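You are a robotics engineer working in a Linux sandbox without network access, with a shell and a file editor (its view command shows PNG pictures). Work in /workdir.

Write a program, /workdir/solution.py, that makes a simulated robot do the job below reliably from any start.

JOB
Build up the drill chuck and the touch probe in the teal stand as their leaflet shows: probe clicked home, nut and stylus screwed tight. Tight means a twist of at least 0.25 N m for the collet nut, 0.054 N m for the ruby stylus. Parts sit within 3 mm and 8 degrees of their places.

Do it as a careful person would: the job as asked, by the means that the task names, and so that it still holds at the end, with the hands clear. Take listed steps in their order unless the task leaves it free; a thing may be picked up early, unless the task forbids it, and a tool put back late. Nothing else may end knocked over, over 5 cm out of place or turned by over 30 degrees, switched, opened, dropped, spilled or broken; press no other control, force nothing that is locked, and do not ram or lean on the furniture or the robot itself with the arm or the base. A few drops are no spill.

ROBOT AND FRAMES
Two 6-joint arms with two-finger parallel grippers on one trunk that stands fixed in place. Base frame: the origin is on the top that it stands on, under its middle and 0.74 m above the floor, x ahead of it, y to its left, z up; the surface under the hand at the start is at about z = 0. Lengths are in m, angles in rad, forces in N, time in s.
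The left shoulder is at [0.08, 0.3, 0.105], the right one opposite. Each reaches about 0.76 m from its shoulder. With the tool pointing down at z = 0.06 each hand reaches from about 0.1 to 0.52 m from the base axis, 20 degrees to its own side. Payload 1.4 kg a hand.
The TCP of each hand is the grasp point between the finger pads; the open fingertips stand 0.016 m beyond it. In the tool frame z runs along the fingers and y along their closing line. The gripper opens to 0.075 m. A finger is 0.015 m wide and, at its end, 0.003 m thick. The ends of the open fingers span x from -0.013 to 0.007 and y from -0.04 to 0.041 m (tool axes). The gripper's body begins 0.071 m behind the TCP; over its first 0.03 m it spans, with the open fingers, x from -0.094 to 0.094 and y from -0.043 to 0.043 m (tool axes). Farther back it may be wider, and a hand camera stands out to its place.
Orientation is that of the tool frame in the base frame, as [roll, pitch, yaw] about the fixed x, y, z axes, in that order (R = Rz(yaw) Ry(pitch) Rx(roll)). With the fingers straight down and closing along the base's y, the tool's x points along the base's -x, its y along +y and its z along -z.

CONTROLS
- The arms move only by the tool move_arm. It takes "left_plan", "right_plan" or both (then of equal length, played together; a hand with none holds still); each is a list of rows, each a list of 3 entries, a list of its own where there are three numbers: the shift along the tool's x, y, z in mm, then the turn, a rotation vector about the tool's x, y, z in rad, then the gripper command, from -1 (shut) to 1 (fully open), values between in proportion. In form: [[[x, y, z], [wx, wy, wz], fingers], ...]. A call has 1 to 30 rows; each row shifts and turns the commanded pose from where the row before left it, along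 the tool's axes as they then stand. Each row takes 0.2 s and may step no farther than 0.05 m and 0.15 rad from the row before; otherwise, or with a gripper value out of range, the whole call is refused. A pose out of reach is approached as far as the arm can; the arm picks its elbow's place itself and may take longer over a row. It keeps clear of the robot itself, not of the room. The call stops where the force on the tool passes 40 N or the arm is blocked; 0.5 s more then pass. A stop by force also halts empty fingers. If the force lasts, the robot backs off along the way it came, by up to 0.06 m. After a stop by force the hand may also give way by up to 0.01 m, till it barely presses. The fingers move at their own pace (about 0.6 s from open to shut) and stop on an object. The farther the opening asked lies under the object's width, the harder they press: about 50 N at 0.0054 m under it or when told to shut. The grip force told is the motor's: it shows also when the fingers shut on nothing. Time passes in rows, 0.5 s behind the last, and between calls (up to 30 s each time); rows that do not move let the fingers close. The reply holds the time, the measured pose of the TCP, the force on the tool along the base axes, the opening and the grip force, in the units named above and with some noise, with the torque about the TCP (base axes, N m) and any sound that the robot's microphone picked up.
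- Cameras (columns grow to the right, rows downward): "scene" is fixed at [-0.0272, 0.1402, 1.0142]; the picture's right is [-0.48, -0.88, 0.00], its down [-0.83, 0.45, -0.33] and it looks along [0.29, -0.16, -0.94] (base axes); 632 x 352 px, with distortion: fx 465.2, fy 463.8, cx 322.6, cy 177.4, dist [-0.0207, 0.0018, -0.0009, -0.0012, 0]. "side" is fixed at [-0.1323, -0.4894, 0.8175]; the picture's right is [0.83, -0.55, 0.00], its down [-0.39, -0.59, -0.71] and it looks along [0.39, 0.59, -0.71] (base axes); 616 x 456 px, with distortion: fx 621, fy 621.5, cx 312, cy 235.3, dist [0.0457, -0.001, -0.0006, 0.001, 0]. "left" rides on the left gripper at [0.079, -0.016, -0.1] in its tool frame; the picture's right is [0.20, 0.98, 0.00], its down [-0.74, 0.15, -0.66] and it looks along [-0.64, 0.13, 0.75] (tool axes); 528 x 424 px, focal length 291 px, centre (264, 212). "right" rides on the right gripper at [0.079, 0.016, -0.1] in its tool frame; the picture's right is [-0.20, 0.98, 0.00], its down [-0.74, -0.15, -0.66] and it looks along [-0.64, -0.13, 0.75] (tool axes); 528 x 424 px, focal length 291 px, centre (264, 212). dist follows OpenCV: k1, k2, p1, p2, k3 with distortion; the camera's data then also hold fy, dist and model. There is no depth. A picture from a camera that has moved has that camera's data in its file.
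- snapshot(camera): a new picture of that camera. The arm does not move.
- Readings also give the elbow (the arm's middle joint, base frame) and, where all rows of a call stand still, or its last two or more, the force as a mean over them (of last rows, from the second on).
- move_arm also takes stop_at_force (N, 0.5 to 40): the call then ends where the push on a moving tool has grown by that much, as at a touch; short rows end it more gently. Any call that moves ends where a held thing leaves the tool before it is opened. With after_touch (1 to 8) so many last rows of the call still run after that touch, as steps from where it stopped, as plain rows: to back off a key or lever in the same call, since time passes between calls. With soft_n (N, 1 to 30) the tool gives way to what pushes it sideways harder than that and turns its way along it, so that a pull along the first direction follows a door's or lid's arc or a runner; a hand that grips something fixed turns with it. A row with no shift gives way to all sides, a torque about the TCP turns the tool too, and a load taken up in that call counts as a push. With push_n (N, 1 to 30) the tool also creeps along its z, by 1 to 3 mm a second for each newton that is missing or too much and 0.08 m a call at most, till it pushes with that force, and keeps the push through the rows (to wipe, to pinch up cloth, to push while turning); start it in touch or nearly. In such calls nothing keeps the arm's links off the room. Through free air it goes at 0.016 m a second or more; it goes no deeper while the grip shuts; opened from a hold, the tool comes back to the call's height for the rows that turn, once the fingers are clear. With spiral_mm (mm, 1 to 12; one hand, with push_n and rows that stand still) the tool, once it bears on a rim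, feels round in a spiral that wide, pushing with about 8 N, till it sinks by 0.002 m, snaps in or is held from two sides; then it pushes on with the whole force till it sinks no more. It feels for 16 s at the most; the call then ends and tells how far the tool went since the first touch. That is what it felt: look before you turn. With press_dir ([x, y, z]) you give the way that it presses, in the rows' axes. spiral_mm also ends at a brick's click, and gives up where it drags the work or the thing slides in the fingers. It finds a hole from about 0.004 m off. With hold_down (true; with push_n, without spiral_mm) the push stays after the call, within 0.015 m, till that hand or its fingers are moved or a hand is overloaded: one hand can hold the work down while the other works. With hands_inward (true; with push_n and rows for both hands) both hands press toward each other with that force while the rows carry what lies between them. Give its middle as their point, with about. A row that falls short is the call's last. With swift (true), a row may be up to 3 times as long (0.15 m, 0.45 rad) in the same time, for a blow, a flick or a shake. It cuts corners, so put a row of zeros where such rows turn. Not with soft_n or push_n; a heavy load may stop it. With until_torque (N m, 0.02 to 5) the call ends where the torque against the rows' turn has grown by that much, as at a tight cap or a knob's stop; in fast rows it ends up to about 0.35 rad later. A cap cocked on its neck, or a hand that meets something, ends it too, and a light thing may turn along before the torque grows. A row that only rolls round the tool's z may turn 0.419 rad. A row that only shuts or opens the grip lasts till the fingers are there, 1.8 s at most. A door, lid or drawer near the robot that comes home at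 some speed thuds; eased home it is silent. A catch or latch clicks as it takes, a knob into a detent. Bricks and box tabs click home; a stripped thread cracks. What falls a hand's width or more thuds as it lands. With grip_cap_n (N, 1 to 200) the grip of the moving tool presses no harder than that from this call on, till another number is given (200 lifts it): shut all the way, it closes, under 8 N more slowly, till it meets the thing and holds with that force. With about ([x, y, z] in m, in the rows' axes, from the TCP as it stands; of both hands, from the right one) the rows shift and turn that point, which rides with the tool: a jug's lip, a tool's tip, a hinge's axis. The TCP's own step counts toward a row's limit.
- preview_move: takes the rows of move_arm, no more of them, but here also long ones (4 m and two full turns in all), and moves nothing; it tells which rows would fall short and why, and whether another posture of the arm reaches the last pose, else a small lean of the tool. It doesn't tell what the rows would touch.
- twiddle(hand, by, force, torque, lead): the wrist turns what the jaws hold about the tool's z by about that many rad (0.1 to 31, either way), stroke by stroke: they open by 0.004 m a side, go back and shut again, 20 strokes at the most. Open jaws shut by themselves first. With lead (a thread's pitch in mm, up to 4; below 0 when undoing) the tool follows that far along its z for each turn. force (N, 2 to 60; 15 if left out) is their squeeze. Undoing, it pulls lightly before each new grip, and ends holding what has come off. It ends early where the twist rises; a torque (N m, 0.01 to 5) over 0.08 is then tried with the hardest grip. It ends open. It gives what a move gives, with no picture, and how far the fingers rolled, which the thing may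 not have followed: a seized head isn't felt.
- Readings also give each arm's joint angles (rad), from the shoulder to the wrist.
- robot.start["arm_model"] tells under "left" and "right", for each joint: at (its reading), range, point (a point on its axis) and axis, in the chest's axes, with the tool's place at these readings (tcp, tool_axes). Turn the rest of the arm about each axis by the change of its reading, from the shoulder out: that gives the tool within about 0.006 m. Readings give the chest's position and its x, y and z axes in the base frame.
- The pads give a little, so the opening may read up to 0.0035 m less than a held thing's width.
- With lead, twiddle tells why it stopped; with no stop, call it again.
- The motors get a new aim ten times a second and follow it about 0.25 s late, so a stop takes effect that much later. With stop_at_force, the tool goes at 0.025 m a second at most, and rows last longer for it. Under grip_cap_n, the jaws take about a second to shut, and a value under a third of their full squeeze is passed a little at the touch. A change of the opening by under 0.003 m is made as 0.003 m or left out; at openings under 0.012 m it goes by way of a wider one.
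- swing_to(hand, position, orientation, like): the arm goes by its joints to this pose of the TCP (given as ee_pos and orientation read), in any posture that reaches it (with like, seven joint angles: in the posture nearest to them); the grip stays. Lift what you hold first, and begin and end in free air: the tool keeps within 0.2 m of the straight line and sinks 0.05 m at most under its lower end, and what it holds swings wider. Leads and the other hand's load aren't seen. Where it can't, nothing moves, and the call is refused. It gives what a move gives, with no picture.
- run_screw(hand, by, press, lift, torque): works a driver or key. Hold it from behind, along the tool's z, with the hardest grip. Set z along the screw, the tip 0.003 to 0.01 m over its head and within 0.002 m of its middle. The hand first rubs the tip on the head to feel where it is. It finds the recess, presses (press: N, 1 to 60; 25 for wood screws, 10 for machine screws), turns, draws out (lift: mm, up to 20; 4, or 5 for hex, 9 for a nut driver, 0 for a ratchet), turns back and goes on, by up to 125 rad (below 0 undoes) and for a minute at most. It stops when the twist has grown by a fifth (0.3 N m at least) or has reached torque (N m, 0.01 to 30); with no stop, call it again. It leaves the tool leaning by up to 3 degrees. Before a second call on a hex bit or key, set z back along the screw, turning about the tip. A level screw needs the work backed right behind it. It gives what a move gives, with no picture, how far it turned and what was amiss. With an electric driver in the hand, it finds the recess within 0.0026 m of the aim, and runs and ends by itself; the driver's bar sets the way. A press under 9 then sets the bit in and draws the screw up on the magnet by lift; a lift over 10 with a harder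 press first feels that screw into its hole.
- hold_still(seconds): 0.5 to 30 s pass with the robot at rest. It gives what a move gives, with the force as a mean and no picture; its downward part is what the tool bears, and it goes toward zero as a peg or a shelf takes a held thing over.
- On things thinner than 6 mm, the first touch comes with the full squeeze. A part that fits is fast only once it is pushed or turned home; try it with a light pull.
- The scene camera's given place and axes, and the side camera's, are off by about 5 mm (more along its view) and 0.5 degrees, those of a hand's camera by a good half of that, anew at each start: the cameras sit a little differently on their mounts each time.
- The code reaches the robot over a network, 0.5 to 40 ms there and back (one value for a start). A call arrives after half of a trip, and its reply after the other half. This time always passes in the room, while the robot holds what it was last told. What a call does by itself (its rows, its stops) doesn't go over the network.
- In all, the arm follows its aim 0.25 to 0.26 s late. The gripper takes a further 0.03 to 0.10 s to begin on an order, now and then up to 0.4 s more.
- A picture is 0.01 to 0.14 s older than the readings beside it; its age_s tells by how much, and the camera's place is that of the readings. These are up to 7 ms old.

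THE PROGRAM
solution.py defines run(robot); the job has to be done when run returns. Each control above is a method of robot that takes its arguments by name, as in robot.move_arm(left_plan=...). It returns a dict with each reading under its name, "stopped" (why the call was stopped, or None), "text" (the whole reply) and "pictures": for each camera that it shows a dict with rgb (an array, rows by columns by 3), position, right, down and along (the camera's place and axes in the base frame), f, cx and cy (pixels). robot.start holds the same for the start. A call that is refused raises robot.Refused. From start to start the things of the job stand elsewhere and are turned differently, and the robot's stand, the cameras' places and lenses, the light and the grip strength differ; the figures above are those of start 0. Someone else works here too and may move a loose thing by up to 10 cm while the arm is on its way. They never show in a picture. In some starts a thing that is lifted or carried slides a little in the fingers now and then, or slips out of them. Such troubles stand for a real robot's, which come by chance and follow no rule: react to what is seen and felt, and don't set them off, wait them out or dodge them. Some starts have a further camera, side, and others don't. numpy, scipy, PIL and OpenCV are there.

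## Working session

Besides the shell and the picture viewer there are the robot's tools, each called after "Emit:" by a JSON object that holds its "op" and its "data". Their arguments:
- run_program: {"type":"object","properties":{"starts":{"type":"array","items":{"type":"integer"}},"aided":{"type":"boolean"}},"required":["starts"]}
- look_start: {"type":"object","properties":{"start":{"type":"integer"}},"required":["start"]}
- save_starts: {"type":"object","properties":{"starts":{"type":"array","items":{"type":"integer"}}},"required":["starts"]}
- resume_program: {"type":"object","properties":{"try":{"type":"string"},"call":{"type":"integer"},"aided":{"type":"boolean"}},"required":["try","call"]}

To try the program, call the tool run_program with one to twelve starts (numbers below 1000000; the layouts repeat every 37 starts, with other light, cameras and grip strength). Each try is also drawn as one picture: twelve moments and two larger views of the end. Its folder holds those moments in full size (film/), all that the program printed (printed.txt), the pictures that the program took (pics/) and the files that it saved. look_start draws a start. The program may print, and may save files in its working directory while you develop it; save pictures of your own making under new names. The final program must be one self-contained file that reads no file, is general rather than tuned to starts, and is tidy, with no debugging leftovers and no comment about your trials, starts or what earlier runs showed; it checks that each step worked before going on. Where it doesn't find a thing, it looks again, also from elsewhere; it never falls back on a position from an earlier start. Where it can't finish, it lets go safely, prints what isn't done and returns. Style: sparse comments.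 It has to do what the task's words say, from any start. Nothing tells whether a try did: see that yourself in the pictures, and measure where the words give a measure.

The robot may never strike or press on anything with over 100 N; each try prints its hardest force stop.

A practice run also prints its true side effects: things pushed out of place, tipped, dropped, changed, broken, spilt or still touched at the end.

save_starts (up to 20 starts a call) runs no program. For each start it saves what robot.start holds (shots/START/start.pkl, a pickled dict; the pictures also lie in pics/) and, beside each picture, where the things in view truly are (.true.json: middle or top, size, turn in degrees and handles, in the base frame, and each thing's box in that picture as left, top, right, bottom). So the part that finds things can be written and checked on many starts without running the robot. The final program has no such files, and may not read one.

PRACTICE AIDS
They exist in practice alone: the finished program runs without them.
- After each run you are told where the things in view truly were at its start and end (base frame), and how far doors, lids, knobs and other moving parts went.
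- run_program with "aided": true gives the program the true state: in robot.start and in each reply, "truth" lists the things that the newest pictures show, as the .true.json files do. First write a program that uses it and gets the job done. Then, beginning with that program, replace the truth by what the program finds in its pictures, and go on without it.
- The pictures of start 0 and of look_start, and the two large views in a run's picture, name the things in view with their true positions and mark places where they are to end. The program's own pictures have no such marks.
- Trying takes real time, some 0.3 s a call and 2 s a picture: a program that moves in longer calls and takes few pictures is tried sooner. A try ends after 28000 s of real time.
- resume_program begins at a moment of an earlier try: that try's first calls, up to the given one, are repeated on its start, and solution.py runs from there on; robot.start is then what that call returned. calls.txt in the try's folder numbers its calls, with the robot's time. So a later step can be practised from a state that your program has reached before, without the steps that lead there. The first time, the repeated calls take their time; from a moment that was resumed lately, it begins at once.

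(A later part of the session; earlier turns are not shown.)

```bash
cd /workdir && cat src/f_survey.py src/g_find.py
```

```text
# ---------------------------------------------------------------- getting to know the place

RESTING = np.array([0, -0.6, 0.1, -0.3, 0, 0])
LEAFLET_LEAN, LEAFLET_STRIPS = spin(Y, PI / 6), [(-0.22, 0.22), (-0.68, -0.42)]


def find_stands(view):
    """The stands' pose in the frame that the view's pose is given in, or None."""
    stands = make_stands()
    red, green, blue = np.moveaxis(np.log(view.image + 8), -1, 0)
    places = grid(np.arange(0.1, 0.5, 0.006), np.arange(-0.5, 0.55, 0.006), [0])
    spots = np.array([(0, 0, 72), (24, 0, 72), (-24, 0, 72), (27, 25, 72), (-27, 25, 72), (27, -25, 72), (-27, -25, 72)]) * MM
    teal = np.sort(view.sample(np.minimum(green, blue) - red, view.project(places[:, None] + spots)), 1)[:, 2]
    places = places[np.argsort(-teal)[:500]]
    poses = pose(places[:, None], np.radians(np.arange(-30, 31, 2))[:, None] * Z).reshape(-1, 4, 4)
    stands.T = pose(places.mean(0))
    edges = stands.own_edges[~stands.hides(carry(stands.T, stands.own_edges[:, :3]), view.eye)]
    stands.T = poses[view.edge_score(view.edge_maps(1.2), edges[::len(edges) // 150 + 1], poses).argmax()]
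    share, count, _ = fit_solid(stands, [view], [], np.diag([0.01, 0.01, 0.004, 0.005, 0.005, 0.03]) ** 2, (3, 3, 2, 2))
    return stands.T if share > 0.75 and count > 300 else None


def find_leaflet(views, y_from, y_to):
    """A leaning leaflet, or None."""
    sheet = Solid([(0, -212, 0), (60, 212, 307)], edges=outline([(0, -211, 6), (0, 211, 6), (0, 211, 307), (0, -211, 307)], 9))
    x, y, yaw = grid(np.arange(0.09, 0.27, 0.006), np.arange(y_from, y_to, 0.008), np.radians(np.arange(-16, 17, 2))).T
    poses = pose(np.column_stack([x, y, 0 * x]), yaw[:, None] * Z) @ LEAFLET_LEAN
    sheet.T = poses[sum(view.edge_score(view.edge_maps(1.5), sheet.own_edges[::2], poses) for view in views).argmax()]
    share, count, _ = fit_solid(sheet, views, [], np.diag([0.01, 0.01, 0.002, 0.003, 0.01, 0.03]) ** 2, (3, 2, 2))
    return sheet if share * count > 35 and share > 0.6 else None


def fit_leaflets(cell, views):
    for i, strip in enumerate(LEAFLET_STRIPS, 2):
        sheet = find_leaflet([view for view in views if view.camera in cell.fixed_cameras], *strip)
        if sheet:
            fit_solid(sheet, views, [cell.stands], np.diag([0.006, 0.006, 0.001, 0.002, 0.003, 0.015]) ** 2, (9, 6, 4, 3))
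            cell.furniture[i] = sheet
        say('  leaflet', sheet and mm(sheet.T[:3, 3]))  #D


def find_place(cell):
    """Raises the hands, and finds the stands and what else must be kept clear of."""
    for arm in cell.arms:
        arm.follow(arm.rows_through([arm.q - [0, 0.3, 0, 0, 0, 0]]))
    for headings in ((0.55, -0.55), (-0.7, -0.55), (0.55, 0.7), (0.0, 0.0)):
        for arm, heading in zip(cell.arms, headings):
            arm.follow(arm.rows_through([RESTING + [heading, 0, 0, 0, 0, 0]]))
        cell.ask("hold_still", seconds=0.5)
        views = [cell.picture(name) for name in ("scene", "side") if name in cell.robot.start["pictures"]]
        found = [(view, T) for view in views for T in [find_stands(view)] if T is not None]
        if found:
            break
    else:
        raise Trouble("the teal stand was not found")
    T = found[0][1]
    cell.robot_pose = inv(frame(T[:3, 3] * [1, 1, 0], Z, T[:3, 0]))
    for view, T in found:
        view.T = inv(T) @ view.T
    views = [view for view, _ in found]
    cell.fixed_cameras = {view.camera: view.T for view in views}
    mounts = [[(15, y - 106, 0), (105, y + 106, 6)] for y in (-300, 300)]
    post = Solid(mounts, [(0, 0, 0, 35, 57, 57), (0, 0, 35, 110, 42, 42), (0, 0, 110, 560, 30, 30)], cell.robot_pose, dark=True)
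    arm_feet = [(60, y, 0, 100, 62, 62) for y in (-300, 300)]
    cell.keep_out = [Solid(cones=[(0, 0, 560, 900, 170, 170), *arm_feet], T=cell.robot_pose)]
    # Until a leaflet is made out, the whole strip where it may stand is kept clear.
    strips = [Solid([(0, a / MM - 210, 0), (60, b / MM + 210, 307)], T=pose([0.14, 0, 0]) @ LEAFLET_LEAN) for a, b in LEAFLET_STRIPS]
    cell.furniture = [post, Solid(BEYOND_PLATE), *strips]
    fit_leaflets(cell, views)
    return views


def rest(cell, arm):
    """Takes an arm up and out of the way."""
    away = np.sign(cell.robot_pose[1, 3] + 0.3 * arm.side + 0.06 * arm.side)
    for heading in (0.7 * away, 0.4 * away, 0, -0.4 * away):
        q = RESTING + [heading, 0, 0, 0, 0, 0]
        if np.abs(arm.q - q).max() < 0.05 or cell.clearance(arm, q) > 0.03 and cell.travel(arm, q):
            return


def survey(cell, counts):
    """Pictures from both hands that between them calibrate the arms and show the whole bench."""
    spots = grid(np.arange(-0.28, 0.18, 0.035), np.arange(-0.32, 0.35, 0.035), [0.02])
    spots = spots[np.minimum.reduce([s.distance(spots) for s in [cell.stands] + cell.furniture]) > 0.008]
    marks = cell.stands.own_edges[::16, :3]
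    shown, views = np.zeros(len(spots)), []
    for arm, count in zip(cell.arms, counts):
        for _ in range(count):
            targets = spots[np.argsort(shown + 0.3 * cell.random.random(len(spots)))[:6]] * cell.random.uniform(0, 0.8, (6, 1))
            q = np.vstack([cell.viewpoints(arm, target, 0.22, 0.42, 15, 0.4) for target in targets])
            if not len(q):
                continue
            T, J = arm.camera_slopes(q, arm.strain(q))
            learnt = np.linalg.slogdet(np.eye(6) + J @ arm.doubt @ J.swapaxes(1, 2) @ inv(PICTURE_SCATTER))[1]
            seen = np.array([cell.sight_of(arm, one, np.vstack([spots, marks])) for one in q])
            sharp = seen[:, :len(spots)] * np.minimum(1, 0.33 / norm(spots - T[:, None, :3, 3], axis=-1)) ** 2
            marked = np.minimum(seen[:, len(spots):].sum(1) / (14 if arm.sights else 24), 1) ** 2
            score = marked * (learnt + 3) + 0.08 * sharp @ 0.3 ** shown - 1.5 * np.abs(q - arm.q).max(1)
            for i in np.argsort(-score)[:5]:
                if cell.travel(arm, q[i]):
                    views.append(cell.look(arm))
                    shown += sharp[i]
                    break
        rest(cell, arm)
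        for view in views:
            if view.camera == arm.name and not view.placed:
                cell.place(arm, view)
    return [view for view in views if view.placed]


# ---------------------------------------------------------------- finding the parts

BENCH = (-0.31, -0.37), (0.2, 0.4)
PROPPED = np.radians([14, 28, 42, 56, 70, 80, 100, 110, 124, 138, 152, 166])


def cover(view, solids):
    """For each pixel, the height from which on nothing known stands before a point seen there."""
    width, height = view.size
    rays = view.rays(grid(np.arange(1, height, 3), np.arange(1, width, 3))[:, ::-1].astype(float))
    levels = np.full(len(rays), 9, np.float32)
    for level in (0.001, 0.011, 0.021, 0.04, 0.075):
        todo = np.flatnonzero((levels == 9) & (rays[:, 2] < -0.1))
        points = view.eye + rays[todo] * ((level - view.eye[2]) / rays[todo, 2:])
        free = (points[:, 0] > -0.335) & (points[:, 0] < 0.38) & (np.abs(points[:, 1]) < 0.55)
        for solid in solids:
            hidden = np.flatnonzero(free)[solid.hides(points[free], view.eye)]
            free[hidden] = False
            levels[todo[hidden]] -= solid.dark
        levels[todo[free]] = level
    levels = cv2.resize(levels.reshape(len(range(1, height, 3)), -1), (width, height), interpolation=cv2.INTER_NEAREST)
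    return np.where(view.robot_depth > 8, cv2.dilate(levels, np.ones((5, 5))), 9)


def colour_evidence(view, solids):
    """For each material, how much a pixel speaks for it rather than for the bench or a known thing; last, the cover."""
    levels = cover(view, solids)
    bare = levels < 0.005
    if bare.sum() < 500:
        return np.full((6, *levels.shape), 9, np.float32)
    tone = np.log(view.image + 6)
    red, green, blue = np.moveaxis(tone - np.median(tone[bare], 0), -1, 0)
    light, cold, greenish = (red + green + blue) / 3, blue - red, green - (red + blue) / 2
    is_blue = ramp(cold, 0.95, 1.25) * ramp(greenish, 0.2, 0.12)
    is_teal = ramp(cold, 0.6, 0.85) * ramp(greenish, 0.08, 0.16)
    is_gold = ramp(cold, -0.15, -0.35) * ramp(greenish, 0.06, 0.16)
    is_ruby = ramp(greenish, -0.15, -0.3)
    is_grey = ramp(cold, 0.15, 0.35) * ramp(cold, 1.2, 0.95) * (1 - is_ruby)
    is_dark = ramp(light, -0.2, -0.5) * np.maximum(is_grey, ramp(light, -0.9, -1.2)) * (1 - is_teal)
    is_brown = 1 - np.maximum.reduce([ramp(cold, 0.15, 0.35), is_gold, is_ruby, is_dark])
    match = np.array([is_grey * (1 - 0.3 * is_dark) * (1 - is_teal), np.maximum(is_dark, 0.4 * is_grey), is_blue, is_gold, is_ruby])
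    usual = np.where(bare, is_brown, np.maximum(is_grey * (1 - is_dark), is_teal))
    return np.concatenate([match * (1 - usual) - (1 - match) * (0.4 + 0.6 * usual), levels[None]]).astype(np.float32)


def weigh(view, evidence, material, points):
    """The evidence for the materials at these points and how far it counts, each by the view's sharpness there."""
    pixels, depth = view.project(points), view.depth(points)
    x, y = np.moveaxis(np.rint(np.clip(pixels, 0, view.size - 1)).astype(int), -1, 0)
    weight = (np.abs(pixels - view.size / 2) < view.size / 2).all(-1) * (depth > 0.04) * np.minimum(view.focal[0] / 1000 / depth, 1)
    weight *= points[..., 2] > evidence[-1, y, x] - 0.005
    return weight * evidence[material, y, x], weight


def colour_score(part, poses, views, evidence, every=1, only=None):
    total, count, beside = 0, 0.1 * len(views), np.arange(0, 48, every) % 3 == 0
    for view, maps in zip(views, evidence):
        eye = ((view.eye - poses[:, :3, 3])[:, None] @ poses[:, :3, :3])[:, 0] - part.middle * Z
        i = np.rint(np.arccos(unit(eye)[:, 2]) * 12 / PI).astype(int)
        points = carry(poses @ spin(Z, np.arctan2(eye[:, 1], eye[:, 0])), part.spots[i, ::every])
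        material = part.spot_material[i, ::every]
        votes, weights = np.array(weigh(view, maps, material, points)) * (1 if only is None else 2 * (material == only))
        share = part.area[i] / part.area.max()
        total += share * (votes[:, ~beside].mean(1) - 0.7 * np.maximum(votes[:, beside], 0).mean(1))
        count += share * weights[:, ~beside].mean(1)
    return total / count


def likely_poses(cell, part, views, evidence, around, reach, leans):
    """The poses at these leans that the pictures' colours speak for most, best first. An unusual lean needs a prop."""
    pitch, solids, poses = min(0.007, part.r.max() / 2), cell.solids(part) + cell.furniture, []
    places = grid(*(np.arange(a, b, pitch) for a, b in zip(*BENCH)), [0])
    places = places[norm(places[:, :2] - around[:2], axis=1) < reach]
    telling = [np.array([(maps[part.own] + maps[part.material].max(0)) / 2, maps[-1]]) for maps in evidence]

    def scores(guesses, every=1):
        return colour_score(part, part.at_rest(*guesses.T, lean), views, evidence, every)

    for lean in leans if len(places) else ():
        headings = np.arange(24 if np.sin(lean) > 0.1 else 1) * PI / 12
        height = (part.r * np.sin(lean) + (part.mark - part.z) * np.cos(lean)).max()
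        marks = places + (ground(places) + height)[:, None] * Z
        free = np.minimum.reduce([solid.distance(marks) for solid in solids]) > 0.4 * part.radius(part.mark)
        votes, weights = sum(np.array(weigh(view, maps, 0, marks)) for view, maps in zip(views, telling))
        marks = marks[np.argsort(-votes / (weights + 0.1 * len(views)) - 9 * free)[:300 if lean in part.rests else 80]]
        guesses = np.vstack([marks * [1, 1, 0] + heading * Z for heading in headings])
        guesses = guesses[np.argsort(-scores(guesses, 4))[:500]]
        guesses = guesses[np.argsort(-scores(guesses))]
        for _ in range(3):
            best = guesses[0]
            guesses = np.vstack([guesses[(norm(guesses[:, :2] - best[:2], axis=1) > 0.015) | (np.cos(guesses[:, 2] - best[2]) < 0.8)], best])
            for size in (1, 0.4):
                tries = np.vstack([best, best + size * cell.random.normal(size=(60, 3)) * [pitch / 2, pitch / 2, 0.12]])
                best = tries[scores(tries).argmax()]
            T = part.at_rest(*best, lean)
            poses += [T] * bool(lean in part.rests or touches_something(cell, part, T))
    return [poses[i] for i in np.argsort(-colour_score(part, np.array(poses), views, evidence))] if poses else []


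def touches_something(cell, part, T):
    return min(solid.distance(carry(T, part.skin)).min() for solid in cell.solids(part) + cell.furniture) < 0.004


def rest_doubt(T):
    turn = np.diag([0.03, 0.03, 0.06] if np.sin(tilt(T)) > 0.1 else [0.01] * 3) ** 2
    return np.block([[np.diag([0.003, 0.003, 0.001]) ** 2, 0 * turn], [0 * turn, turn]])


def locate(cell, part, views, around=np.zeros(3), reach=1.0, first=(), propped=True):
    """Looks for a part in the pictures, to begin with in the poses first. Its pose is None afterwards if they don't show it."""
    solids = cell.solids(part) + cell.furniture
    evidence = [colour_evidence(view, solids) for view in views]

    def fit(T):
        part.T = T
        share, count, _ = fit_solid(part, views, solids, rest_doubt(T), (7, 5, 3, 2, 2), part.middle)
        share *= count / (count + 2 * len(views) + 10)
        colour, own = (colour_score(part, part.T[None], views, evidence, only=only)[0] for only in (None, part.own))
        say('     fit', part.name, mm(part.T[:3, 3]), part.T[:3, 2].round(2), np.round([colour, own, share, count], 2)) if share > .5 and colour > 0 else 0  #D
        return (colour + share if share > 0.55 and own > -0.1 and colour > 0.02 else -1), part.T

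    def fit_propped(T):
        part.T = T
        refit(cell, part, views, spread_in(T, 0.002, 0.0015 / norm([part.middle - part.z[0], part.r.max()]) + 0.04))
        score, T = fit(part.T)
        return score - 0.06, T

    def best_of(*results):
        return max(results, key=lambda result: result[0])

    best = best_of((-1, None), *map(fit, first))
    if best[0] < 0:
        poses = likely_poses(cell, part, views, evidence, around, reach, part.rests)[:7]
        shaken = [nudge(T, cell.random.multivariate_normal(np.zeros(6), rest_doubt(T))) for T in poses[:2] for _ in range(2)]
        best = best_of(best, *map(fit, poses + shaken))
        if propped and (best[0] < 0 or touches_something(cell, part, best[1])):
            where = (around, reach) if best[0] < 0 else (best[1][:3, 3], 0.09)
            best = best_of(best, *map(fit_propped, likely_poses(cell, part, views, evidence, *where, PROPPED)[:8]))
    part.T = best[1] if best[0] > 0 else None


def spread_in(T, shifts, turns):
    """Doubt in a pose, from its sizes along and about the axes of the frame T."""
    R = np.kron(np.eye(2), T[:3, :3])
    return R @ np.diag(np.r_[np.broadcast_to(shifts, 3), np.broadcast_to(turns, 3)] ** 2) @ R.T


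def refit(cell, part, views, spread, pivot=None):
    """Finds a part anew near where it is thought to be. Returns the share of its outline that fits."""
    solids, expected = cell.solids(part) + cell.furniture, part.T
    shift = pose((part.middle if pivot is None else pivot) * Z)
    shown = [(view, placed(inv(expected), view.edges_of(part, solids))) for view in views]
    shown = [(view, edges[::len(edges) // 80 + 1]) for view, edges in shown if len(edges) > 5]
    if not shown:
        return 0.0
    steps = cell.random.multivariate_normal(np.zeros(6), 2 * spread, 1500)
    for blur, size in ((2.5, 0.4), (1.2, 0.2), (1.2, 0.1), (1.2, 0)):
        poses = nudge(expected @ shift, steps) @ inv(shift)
        score = np.mean([view.edge_score(view.edge_maps(blur), edges, poses) for view, edges in shown], 0)
        best = steps[np.argsort(0.0006 * (steps @ inv(spread) * steps).sum(1) - score)[:25]]
        steps = np.vstack([best, np.tile(best, (30, 1)) + size * cell.random.multivariate_normal(np.zeros(6), spread, 750)])
    results = []
    for step in [np.zeros(6), *best[:9:3]]:
        part.T = nudge(expected @ shift, step) @ inv(shift)
        share, count, _ = fit_solid(part, views, solids, spread, (4, 3, 2, 2), shift[2, 3], expected)
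        results.append((share * count / (count + 5), part.T))
    share, T = max(results, key=lambda result: result[0])
    part.T = frame(T[:3, 3], T[:3, 2], expected[:3, 0])
    return share


def take_stock(cell, part, views, around=np.zeros(3), reach=1.0):
    """Finds a part in new pictures, and with it the loose ones that are not where they were."""
    fit_leaflets(cell, views)
    missing = [part]
    for other in cell.loose:
        if other is not part and other.T is not None and sum(len(v.edges_of(other, cell.solids() + cell.furniture)) for v in views) > 60:
            thought = other.T
            if refit(cell, other, views, rest_doubt(thought) / 3) < 0.45:
                missing.append(other)
            other.T = thought
    last_seen = [one.T for one in missing]
    for one in missing:
        one.T = None
    for one, T in sorted(zip(missing, last_seen), key=lambda pair: -pair[0].mass):
        if one is part:
            locate(cell, part, views, around, reach, known_places(cell, part))
        else:
            locate(cell, one, views, T[:3, 3], 0.15)
            one.T = T if one.T is None else one.T


def known_places(cell, part):
    """The part's seat, if its turn has come, and the hole in the plate that is made for it."""
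    places = [pose(PLATE_HOLES[part.name])] if part.name in PLATE_HOLES else []
    if part is cell.loose[0]:
        seat = Seat(cell, part)
        places += [seat.at(height) for height in (seat.home, seat.release + 0.004)]
    return places


def search(cell, part):
    """Takes new pictures until they show a part: first of the place where it was last, then of the whole bench."""
    def from_afar():
        return [cell.picture(name, T) for name, T in cell.fixed_cameras.items()]

    around = None if part.T is None else part.T[:3, 3]
    part.T, cell.floor, views = None, 0.055, []
    say(' search', part.name, around)  #D
    try:
        if around is not None:
            spots = around * [1, 1, 0] + grid(*[np.linspace(-0.09, 0.09, 7)] * 2, [0.025])
            for arm in cell.arms:
                views += filter(None, [cell.observe(arm, spots, views, 0.22, 0.6)])
                rest(cell, arm)
            take_stock(cell, part, views + from_afar(), around, 0.17)
        for _ in range(3):
            if part.T is None:
                views = survey(cell, (4, 4))
                take_stock(cell, part, views + from_afar())
    finally:
        cell.floor = 0
    check(cell, cell.robot.truth, [p.name for p in cell.loose])  #D
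    if part.T is None:
        raise Trouble(f"the {part.name} was not found")
```

```bash
cd /workdir && cat src/h_grasp.py src/i_handle.py
```

```text
# ---------------------------------------------------------------- grasps

# A grip: the spot on the part's axis, how far beyond the TCP that lies on the pads, the part's width there,
# and how much wider the fingers open. The tight ones are for parts that lie awkwardly.
GRIPS = {"chuck": [(10, 4, 46, 12), (37, 5, 31.5, 12)], "shank": [(10, 4, 46, 12)], "probe": [(19, 5, 40, 12)],
         "nut": [(11, 9, 41, 12)], "collet": [(28, 10, 24.4, 12)], "drill": [(68, 4, 12, 12)], "stylus": [(8, 12, 14, 12)]}
TIGHT_GRIPS = {"chuck": [(10, 9, 46, 7), (37, 9, 31.5, 7), (-14, 9, 29.5, 7)],
               "shank": [(10, 9, 46, 7), (18, 9, 46, 6), (28, 9, 40, 7), (-14, 9, 29.5, 7)],
               "probe": [(19, 9, 40, 6), (28, 9, 40, 6), (8, 9, 40, 6)],
               "nut": [(10, 11, 41, 7), (13, 12, 41, 7), (4, 12, 41, 7)], "collet": [(28, 11, 24.4, 6), (8, 11, 20.5, 8)],
               "drill": [(60, 12.5, 12, 9)], "stylus": [(6, 12.5, 14, 8)]}
# Where there is no room beside a lying part, two of its end faces are pinched.
END_GRIPS = {"chuck": [(10, 33, 20, 10)], "shank": [(18, 33, 36, 10)], "probe": [(16.5, 18.5, 57, 9)],
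             "nut": [(11.5, 26, 23, 10)], "collet": [(16, 16, 32, 10)], "drill": [], "stylus": []}
ROLLS = np.radians(np.arange(-180, 180, 10))
LEANS = np.radians([15, 25, 35, 45, 52, 58, 65, 72, 80, 90, 105, 120, 135, 150, 165])
LEANS = np.r_[LEANS, -LEANS]
PAD = np.vstack([beads([np.interp(z, [-21, 2, 9, 16], [-40, -20, -12, -5]), 0, z], [7, 0, z], 14) for z in np.linspace(-21, 16, 26)])


def grip_pose(roll, lean, along, depth, endwise=False):
    """The tool in a part's frame: closing across the axis, or along it, and leaning so far from pointing down along it."""
    return spin(Z, roll) @ pose(along * Z) @ spin(Y, PI - lean) @ spin(Z, endwise * PI / 2) @ pose([0.003, 0, -depth])


def grip_width(part, hold):
    """How wide a part is at the widest spot that the pads cover."""
    spots = carry(hold, PAD)
    return 2 * np.sqrt((part.radius(spots[..., 2]).clip(0) ** 2 - (spots[..., :2] ** 2).sum(-1)).max(-1).clip(0))


def room_at(cell, arm, poses, opening, without=()):
    """The room at these tool poses; less near the end of the arm's range."""
    q = arm.solve(poses, roughly=True)
    ok = (slack(q) > 0.02) & (poses[..., 2, 2] < 0.1)
    room = np.full(ok.shape, -1.0)
    if ok.any():
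        q[ok] = arm.solve(poses[ok])
        ok &= slack(q) > 0.02
    if ok.any():
        ease = np.minimum((slack(q[ok]) - 0.02) / 10, (nimbleness(q[ok]) - 0.05) / 3)
        room[ok] = np.minimum(cell.clearance(arm, q[ok], opening, without, alone=True), np.where(ease > 0, ease, -1))
    return room


def room_along(cell, arm, poses, opening, without=()):
    """The least room over a series of poses; the first axis runs along the series."""
    room = np.full(poses.shape[1:-2], 1.0)
    for T in poses:
        ok = room > -0.004
        if ok.any():
            room[ok] = np.minimum(room[ok], room_at(cell, arm, T[ok], opening, without))
    return room


def pick_room(cell, arm, part, grips, opening):
    """Room for taking a part with these grips, and whether to come along the fingers or from above."""
    T = part.T @ grips
    room = room_along(cell, arm, np.array([pose(up * Z) @ T for up in (0, 0.05, 0.025)]), opening, (part,))
    ways = np.full((2, *room.shape), -1.0)
    T, ok = T[room > -0.004], room > -0.004
    for way, at in zip(ways, (lambda d: T @ pose(-d * Z), lambda d: pose(d * Z) @ T)) if len(T) else ():
        way[ok] = room_along(cell, arm, np.array([at(d) for d in (0, 0.015, 0.03, 0.05)]), opening)
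    return np.minimum(room, ways.max(0)), ways[1] > ways[0] + 0.001


def spread_out(room, steps):
    """Rates each of ROLLS by its room and by that of its neighbours."""
    return room.clip(-1, 0.004) + 0.02 * sum(np.roll(room.clip(-0.005), k, -1) for k in range(-steps, steps + 1))


class Grasp:
    def __init__(self, arm, grip, lean, roll=0.0, room=0.0, above=False, endwise=False):
        self.arm, self.lean, self.room, self.above, self.endwise = arm, lean, room, above, endwise
        self.along, depth, self.width, play = np.array(grip) * MM
        self.opening = self.width + play
        self.hold = grip_pose(roll, lean, self.along, depth, endwise)


def grasps(cell, part, grips, endwise=False):
    """For each arm, grip and lean the roomiest way of taking a part where it is."""
    found = []
    for arm in cell.arms:
        for grip in grips:
            along, depth, width, play = np.array(grip) * MM
            fitting = grip_width(part, grip_pose(0.0, LEANS, along, depth)) < width + 0.0025
            leans = np.repeat([PI / 2, -PI / 2], 3) if endwise else LEANS[fitting]
            rolls = ROLLS + np.arange(len(leans))[:, None] % 3 * (ROLLS[1] - ROLLS[0]) / 3
            room, above = pick_room(cell, arm, part, grip_pose(rolls, leans[:, None], along, depth, endwise), width + play)
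            found += [Grasp(arm, grip, leans[i], rolls[i, j], room[i, j], above[i, j], endwise)
                      for i, j in enumerate(spread_out(room, 3).argmax(1)) if room[i, j] > -0.003]
    return found


def most_room(picks):
    return max([grasp.room for grasp in picks], default=-1)


def ways_to_take(cell, part):
    picks, lying = grasps(cell, part, GRIPS[part.name]), np.sin(tilt(part.T)) > 0.5
    if lying if part.name in PLATE_HOLES else most_room(picks) < 0.0015:
        picks += grasps(cell, part, TIGHT_GRIPS[part.name])
    if lying and most_room(picks) < 0.0005:
        picks += grasps(cell, part, END_GRIPS[part.name], True)
    return picks


# For each part: its socket, what takes it, and the height of its foot or flange
# when it meets the mouth, when the fit gets snug, when it may be let go at the earliest and at the latest, and at home.
SEATS = {"chuck": (SOCKET_Y, None, 159, 100, 94, 86, 80), "shank": (-SOCKET_Y, None, 159, 100, 94, 86, 80),
         "collet": (SOCKET_Y, "chuck", 130, 120, 118, 111, 108), "drill": (SOCKET_Y, "collet", 140, 139, 120, 109, 108),
         "nut": (SOCKET_Y, "drill", 204, 130, 132, 126, 121.7), "probe": (-SOCKET_Y, "shank", 128, 127, 125, 116, 116),
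         "stylus": (-SOCKET_Y, "probe", 167, 166.5, 165, 162, 161)}
HOVER = 0.012


class Seat:
    def __init__(self, cell, part):
        self.cell, self.part = cell, part
        self.y, host, *heights = SEATS[part.name]
        self.host = cell.parts[host] if host and cell.parts[host] not in cell.loose else None
        self.mouth, self.snug, self.inside, self.release, self.home = np.array(heights) * MM

    def at(self, height, roll=0.0):
        place = carry(self.host.T, np.array([self.host.z[-1] * Z]))[0, :2] if self.host else (0, self.y)
        return pose([*place, height]) @ spin(Z, roll)

    def holds_part(self):
        T = self.part.T
        return T is not None and norm(T[:2, 3] - self.at(0)[:2, 3]) < 0.005 and tilt(T) < 0.12 and 0.07 < T[2, 3] < self.inside

    def room(self, arm, hold, opening):
        """For each of ROLLS, the room that the arm has while it puts the part in."""
        heights = self.release, self.mouth + HOVER, (self.mouth + self.release) / 2
        return room_along(self.cell, arm, np.array([self.at(z, ROLLS) @ hold for z in heights]), opening, (self.part,))

    def rate(self, grasp):
        """How well a grasp serves for putting the part in; below zero if it doesn't."""
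        room = self.room(grasp.arm, grasp.hold, grasp.opening) if abs(grasp.lean) < 1.6 and not grasp.endwise else np.zeros(1)
        if (room > 0.0005).sum() < 3:
            return -1
        return 0.004 + min(room.max(), 0.003) + 0.0003 * min((room > 0).sum(), 10) - 0.002 * abs(abs(grasp.lean) - 0.6)


def resting_places(cell, part):
    """Free poses to put a part down in, and how well it can be taken to its seat from each."""
    x, y, heading = cell.random.uniform((-0.21, -0.3, -PI), (0.16, 0.34, PI), (3000, 3)).T
    T = part.at_rest(x, y, heading, cell.random.choice(part.put_tilts, len(x)))
    T = T[cell.room_for(moved_balls(T, part.balls), (part,), 1) > 0.025][:300]
    seat, onward = Seat(cell, part), np.zeros(len(T))
    for arm in cell.arms:
        for grasp in (Grasp(arm, GRIPS[part.name][0], lean) for lean in np.radians([35, 45, 52, 58, -35, -45, -58])):
            if (rating := seat.rate(grasp)) > 0:
                room = level_room(cell, part, grasp, T).max(1)
                onward = np.maximum(onward, (room > 0.001) * (rating + room.clip(0, 0.008)))
    return T, onward


def level_room(cell, part, grasp, places):
    """For each place and each of ROLLS, the room for a grasp there whose fingers close about level."""
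    hold = inv(grasp.arm.load_pose) if grasp.arm.load else grasp.hold
    T = places[:, None] @ spin(Z, ROLLS) @ hold
    level = (np.abs(T[..., 2, 1]) < 0.2) & (T[..., 2, 2] < 0)
    room = np.full(level.shape, -1.0)
    room[level] = room_along(cell, grasp.arm, np.array([T[level], pose(0.05 * Z) @ T[level]]), grasp.opening, (part,))
    return room


# ---------------------------------------------------------------- taking and putting

def back_off(cell, arm):
    """Takes the open hand out from round a part, by the roomiest way."""
    T = arm.tool
    ways = [unit(-T[:3, 2] * a + Z * b) for a, b in ((1, 0), (1, 1), (0, 1), (1, -0.3))]
    poses = pose(np.array([0.008, 0.016, 0.03, 0.05])[:, None, None] * ways) @ T
    way = ways[room_along(cell, arm, poses, arm.opening).argmax()]
    poses = pose(np.linspace(0.006, 0.05, 7)[:, None] * way) @ T
    poses = poses[np.minimum.accumulate(slack(arm.solve(poses))) > -0.02]
    if len(poses):
        arm.through(poses)


def let_go(cell, arm):
    arm.relax()
    arm.load = None
    arm.grip(arm.grasp.opening)
    back_off(cell, arm)


def check_hold(cell, arm):
    """Sees how the load sits in the fingers now."""
    view, part = cell.look(arm), arm.load
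    for size in (1, 2.5):
        part.T = arm.tool @ arm.load_pose
        spread = spread_in(arm.tool, size * np.array([0.002, 0.0005, 0.002]), size * np.array([0.012, 0.06, 0.012]))
        share = refit(cell, part, [view], spread, arm.grasp.along)
        say('  hold', part.name, view.placed, round(share, 2), mm(gap(arm.tool @ arm.load_pose, part.T))); keep(view, 'hold_' + part.name, cell, [part])  #D
        if share > 0.55:
            arm.load_pose = inv(arm.tool) @ part.T
            break
    part.T = arm.tool @ arm.load_pose
    return view


def take(cell, part, grasp):
    """Picks a part up. False if the arm has no way there."""
    arm, cell.handled = grasp.arm, part

    def before(distance):
        T = part.T @ grasp.hold
        return pose(distance * Z) @ T if grasp.above else T @ pose(-distance * Z)

    rest(cell, cell.other(arm))
    arm.grip(grasp.opening, grip_cap_n=200)
    if not cell.travel(arm, arm.solve(before(0.05))) or not arm.reaches(before(-0.003)):
        say('  no way to take', part.name, arm.name, mm(grasp.along), np.degrees(grasp.lean).round())  #D
        return False
    view, thought = cell.look(arm), part.T
    share = refit(cell, part, [view], rest_doubt(part.T) / 3)
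    say('  take', part.name, arm.name, 'at', mm(grasp.along), 'lean', np.degrees(grasp.lean).round(), 'room', mm(grasp.room), view.placed, round(share, 2), mm(gap(thought, part.T))); keep(view, 'take_' + part.name, cell, [part])  #D
    if share < 0.5:
        raise Trouble(f"the {part.name} isn't where it was")
    arm.grasp = grasp
    for distance, within in ((0.03, 0.002), (0.018, 0.0012), (0.008, 0.0012), (0, 0.001)):
        arm.move(before(distance), 0.04)
        arm.settle(before(distance), within, 3)
        if norm(gap(arm.tool, before(distance))[:3]) > 0.004:
            st(arm, '  held up', before(distance))  #D
            arm.move(before(0.05), 0.04)
            return False
    st(arm, '  at', before(0))  #D
    arm.grip(0)
    st(arm, '  shut', before(0))  #D
    if not -0.004 < arm.opening - grasp.width < 0.002:
        raise Trouble(f"the fingers missed the {part.name}")
    arm.load, arm.load_pose, arm.bearing = part, inv(grasp.hold), 1.0
    start = arm.tool
    for up in (0.008, 0.02, 0.05):
        arm.move(pose(up * Z) @ start, 0.04)
    check_hold(cell, arm)
    return True


def lower(arm, goal, snug, wary, press=0.004):
    """Lowers the load to a pose or till it bears, steering it above the height snug and going slowly near the heights wary."""
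    part, owed = arm.load, 0
    while (left := (height := part.T[2, 3]) - goal[2, 3]) > 0.0007 and owed < press:
        step = min(left + 0.001, np.clip(np.abs(height - np.array(wary)).min() / 2, 0.003, 0.012))
        steered = pose((left - step) * Z) @ goal @ inv(arm.load_pose)
        arm.move(steered if height > snug else pose(-step * Z) @ arm.tool, 0.025)
        owed = max(0, owed + step - (height - part.T[2, 3]) - 0.0002)
        say('     low', mm(part.T[:3, 3] - goal[:3, 3]), mm(part.T[:2, 2]), mm(owed), arm.force)  #D


def rate_places(cell, part, grasp, places, onward):
    room = level_room(cell, part, grasp, places)
    return np.where(room > 0.0005, room.clip(0, 0.004) + (onward - 0.01 * norm(places[:, :2, 3] - part.T[:2, 3], axis=1))[:, None] + 0.01, -1)


def put_down(cell, arm, places, onward):
    """Lays the load on the bench, in the best of these places. False if the arm gets to none."""
    part = arm.load
    rating = rate_places(cell, part, arm.grasp, places, onward)
    for i in np.argsort(-rating.max(1))[:5]:
        goal = places[i] @ spin(Z, ROLLS[rating[i].argmax()])
        T = goal @ inv(arm.load_pose)
        if rating[i].max() > 0 and cell.travel(arm, arm.solve(pose(0.04 * Z) @ T), 0.7) and arm.reaches(pose(-0.01 * Z) @ T):
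            say('  put down', mm(goal[:3, 3]), goal[:3, 2].round(2), mm(onward[i]))  #D
            check_hold(cell, arm)
            lower(arm, pose(-0.006 * Z) @ goal, 0, [goal[2, 3] + 0.004], 0.003)
            arm.relax()
            arm.load = None
            arm.grip(arm.opening + 0.004)
            let_go(cell, arm)
            part.T = goal
            view = cell.look(arm)
            locate(cell, part, [view], goal[:3, 3], 0.07)
            keep(view, 'laid_' + part.name, cell, [part] * (part.T is not None)); check(cell, cell.robot.truth, [part.name])  #D
            if part.T is None:
                part.T = goal
                search(cell, part)
            return True
    return False


def ranked(cell, options, rating):
    """The options that serve, best first. The whim shuffles them, so that a second go is not the same as the first."""
    ratings = np.array([rating(option) for option in options])
    return [options[i] for i in np.argsort(-ratings - cell.whim * cell.random.random(len(options))) if ratings[i] > -0.5]


def lay_open(cell, part, picks, places, onward):
    """Moves a part to a place that it can be taken to its seat from. False if the hands can't get at it."""
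    def ease(grasp):
        return 4 * min(grasp.room, 0.004) - 0.15 * abs(grasp.along - part.centre[0, 2])

    for grasp in ranked(cell, ranked(cell, picks, ease)[:10], lambda g: ease(g) + rate_places(cell, part, g, places, onward).max())[:4]:
        if take(cell, part, grasp):
            if not put_down(cell, grasp.arm, places, onward):
                raise Trouble(f"there is no place to put the {part.name}")
            return True
    return False


def make_room(cell, part):
    """Moves the loose part that is nearest to this one out of the way."""
    others = [other for other in cell.loose if other is not part and other.T is not None and other.name not in PLATE_HOLES]
    apart = {other: part.distance(carry(other.T, other.balls[:, :3])).min() - other.r.max() for other in others}
    return any(lay_open(cell, other, ways_to_take(cell, other), *resting_places(cell, other))
               for other in sorted(others, key=apart.get) if apart[other] < 0.05)


def fetch(cell, part):
    """Takes a part so that it can go to its seat. Where it lies badly for that, it is first put down in another pose."""
    seat = Seat(cell, part)
    for _ in range(4):
        picks = ways_to_take(cell, part)
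        direct = [grasp for grasp in picks if grasp.room > 0.0005 and grasp.along > 0]
        for grasp in ranked(cell, direct, lambda g: seat.rate(g) + 2 * min(g.room, 0.004))[:4]:
            if take(cell, part, grasp):
                return grasp.arm
        if not lay_open(cell, part, picks, *resting_places(cell, part)) and not make_room(cell, part):
            break
    raise Trouble(f"the hands can't get at the {part.name}")


def rescue(cell, part):
    """Moves a part into the open now, if the parts that are built in before it would hem it in."""
    built, usual = [Part(other.name) for other in cell.loose[:cell.loose.index(part)]], cell.keep_out
    for ghost in built:
        ghost.T = pose([0, SEATS[ghost.name][0], SEATS[ghost.name][-1] * MM])
    cell.keep_out = usual + built
    room_then = most_room(ways_to_take(cell, part))
    places = room_then < 0 and resting_places(cell, part)
    cell.keep_out = usual
    if places and most_room(picks := ways_to_take(cell, part)) > room_then + 0.001:
        say('rescue', part.name, mm(most_room(picks)))  #D
        lay_open(cell, part, picks, *places)
```

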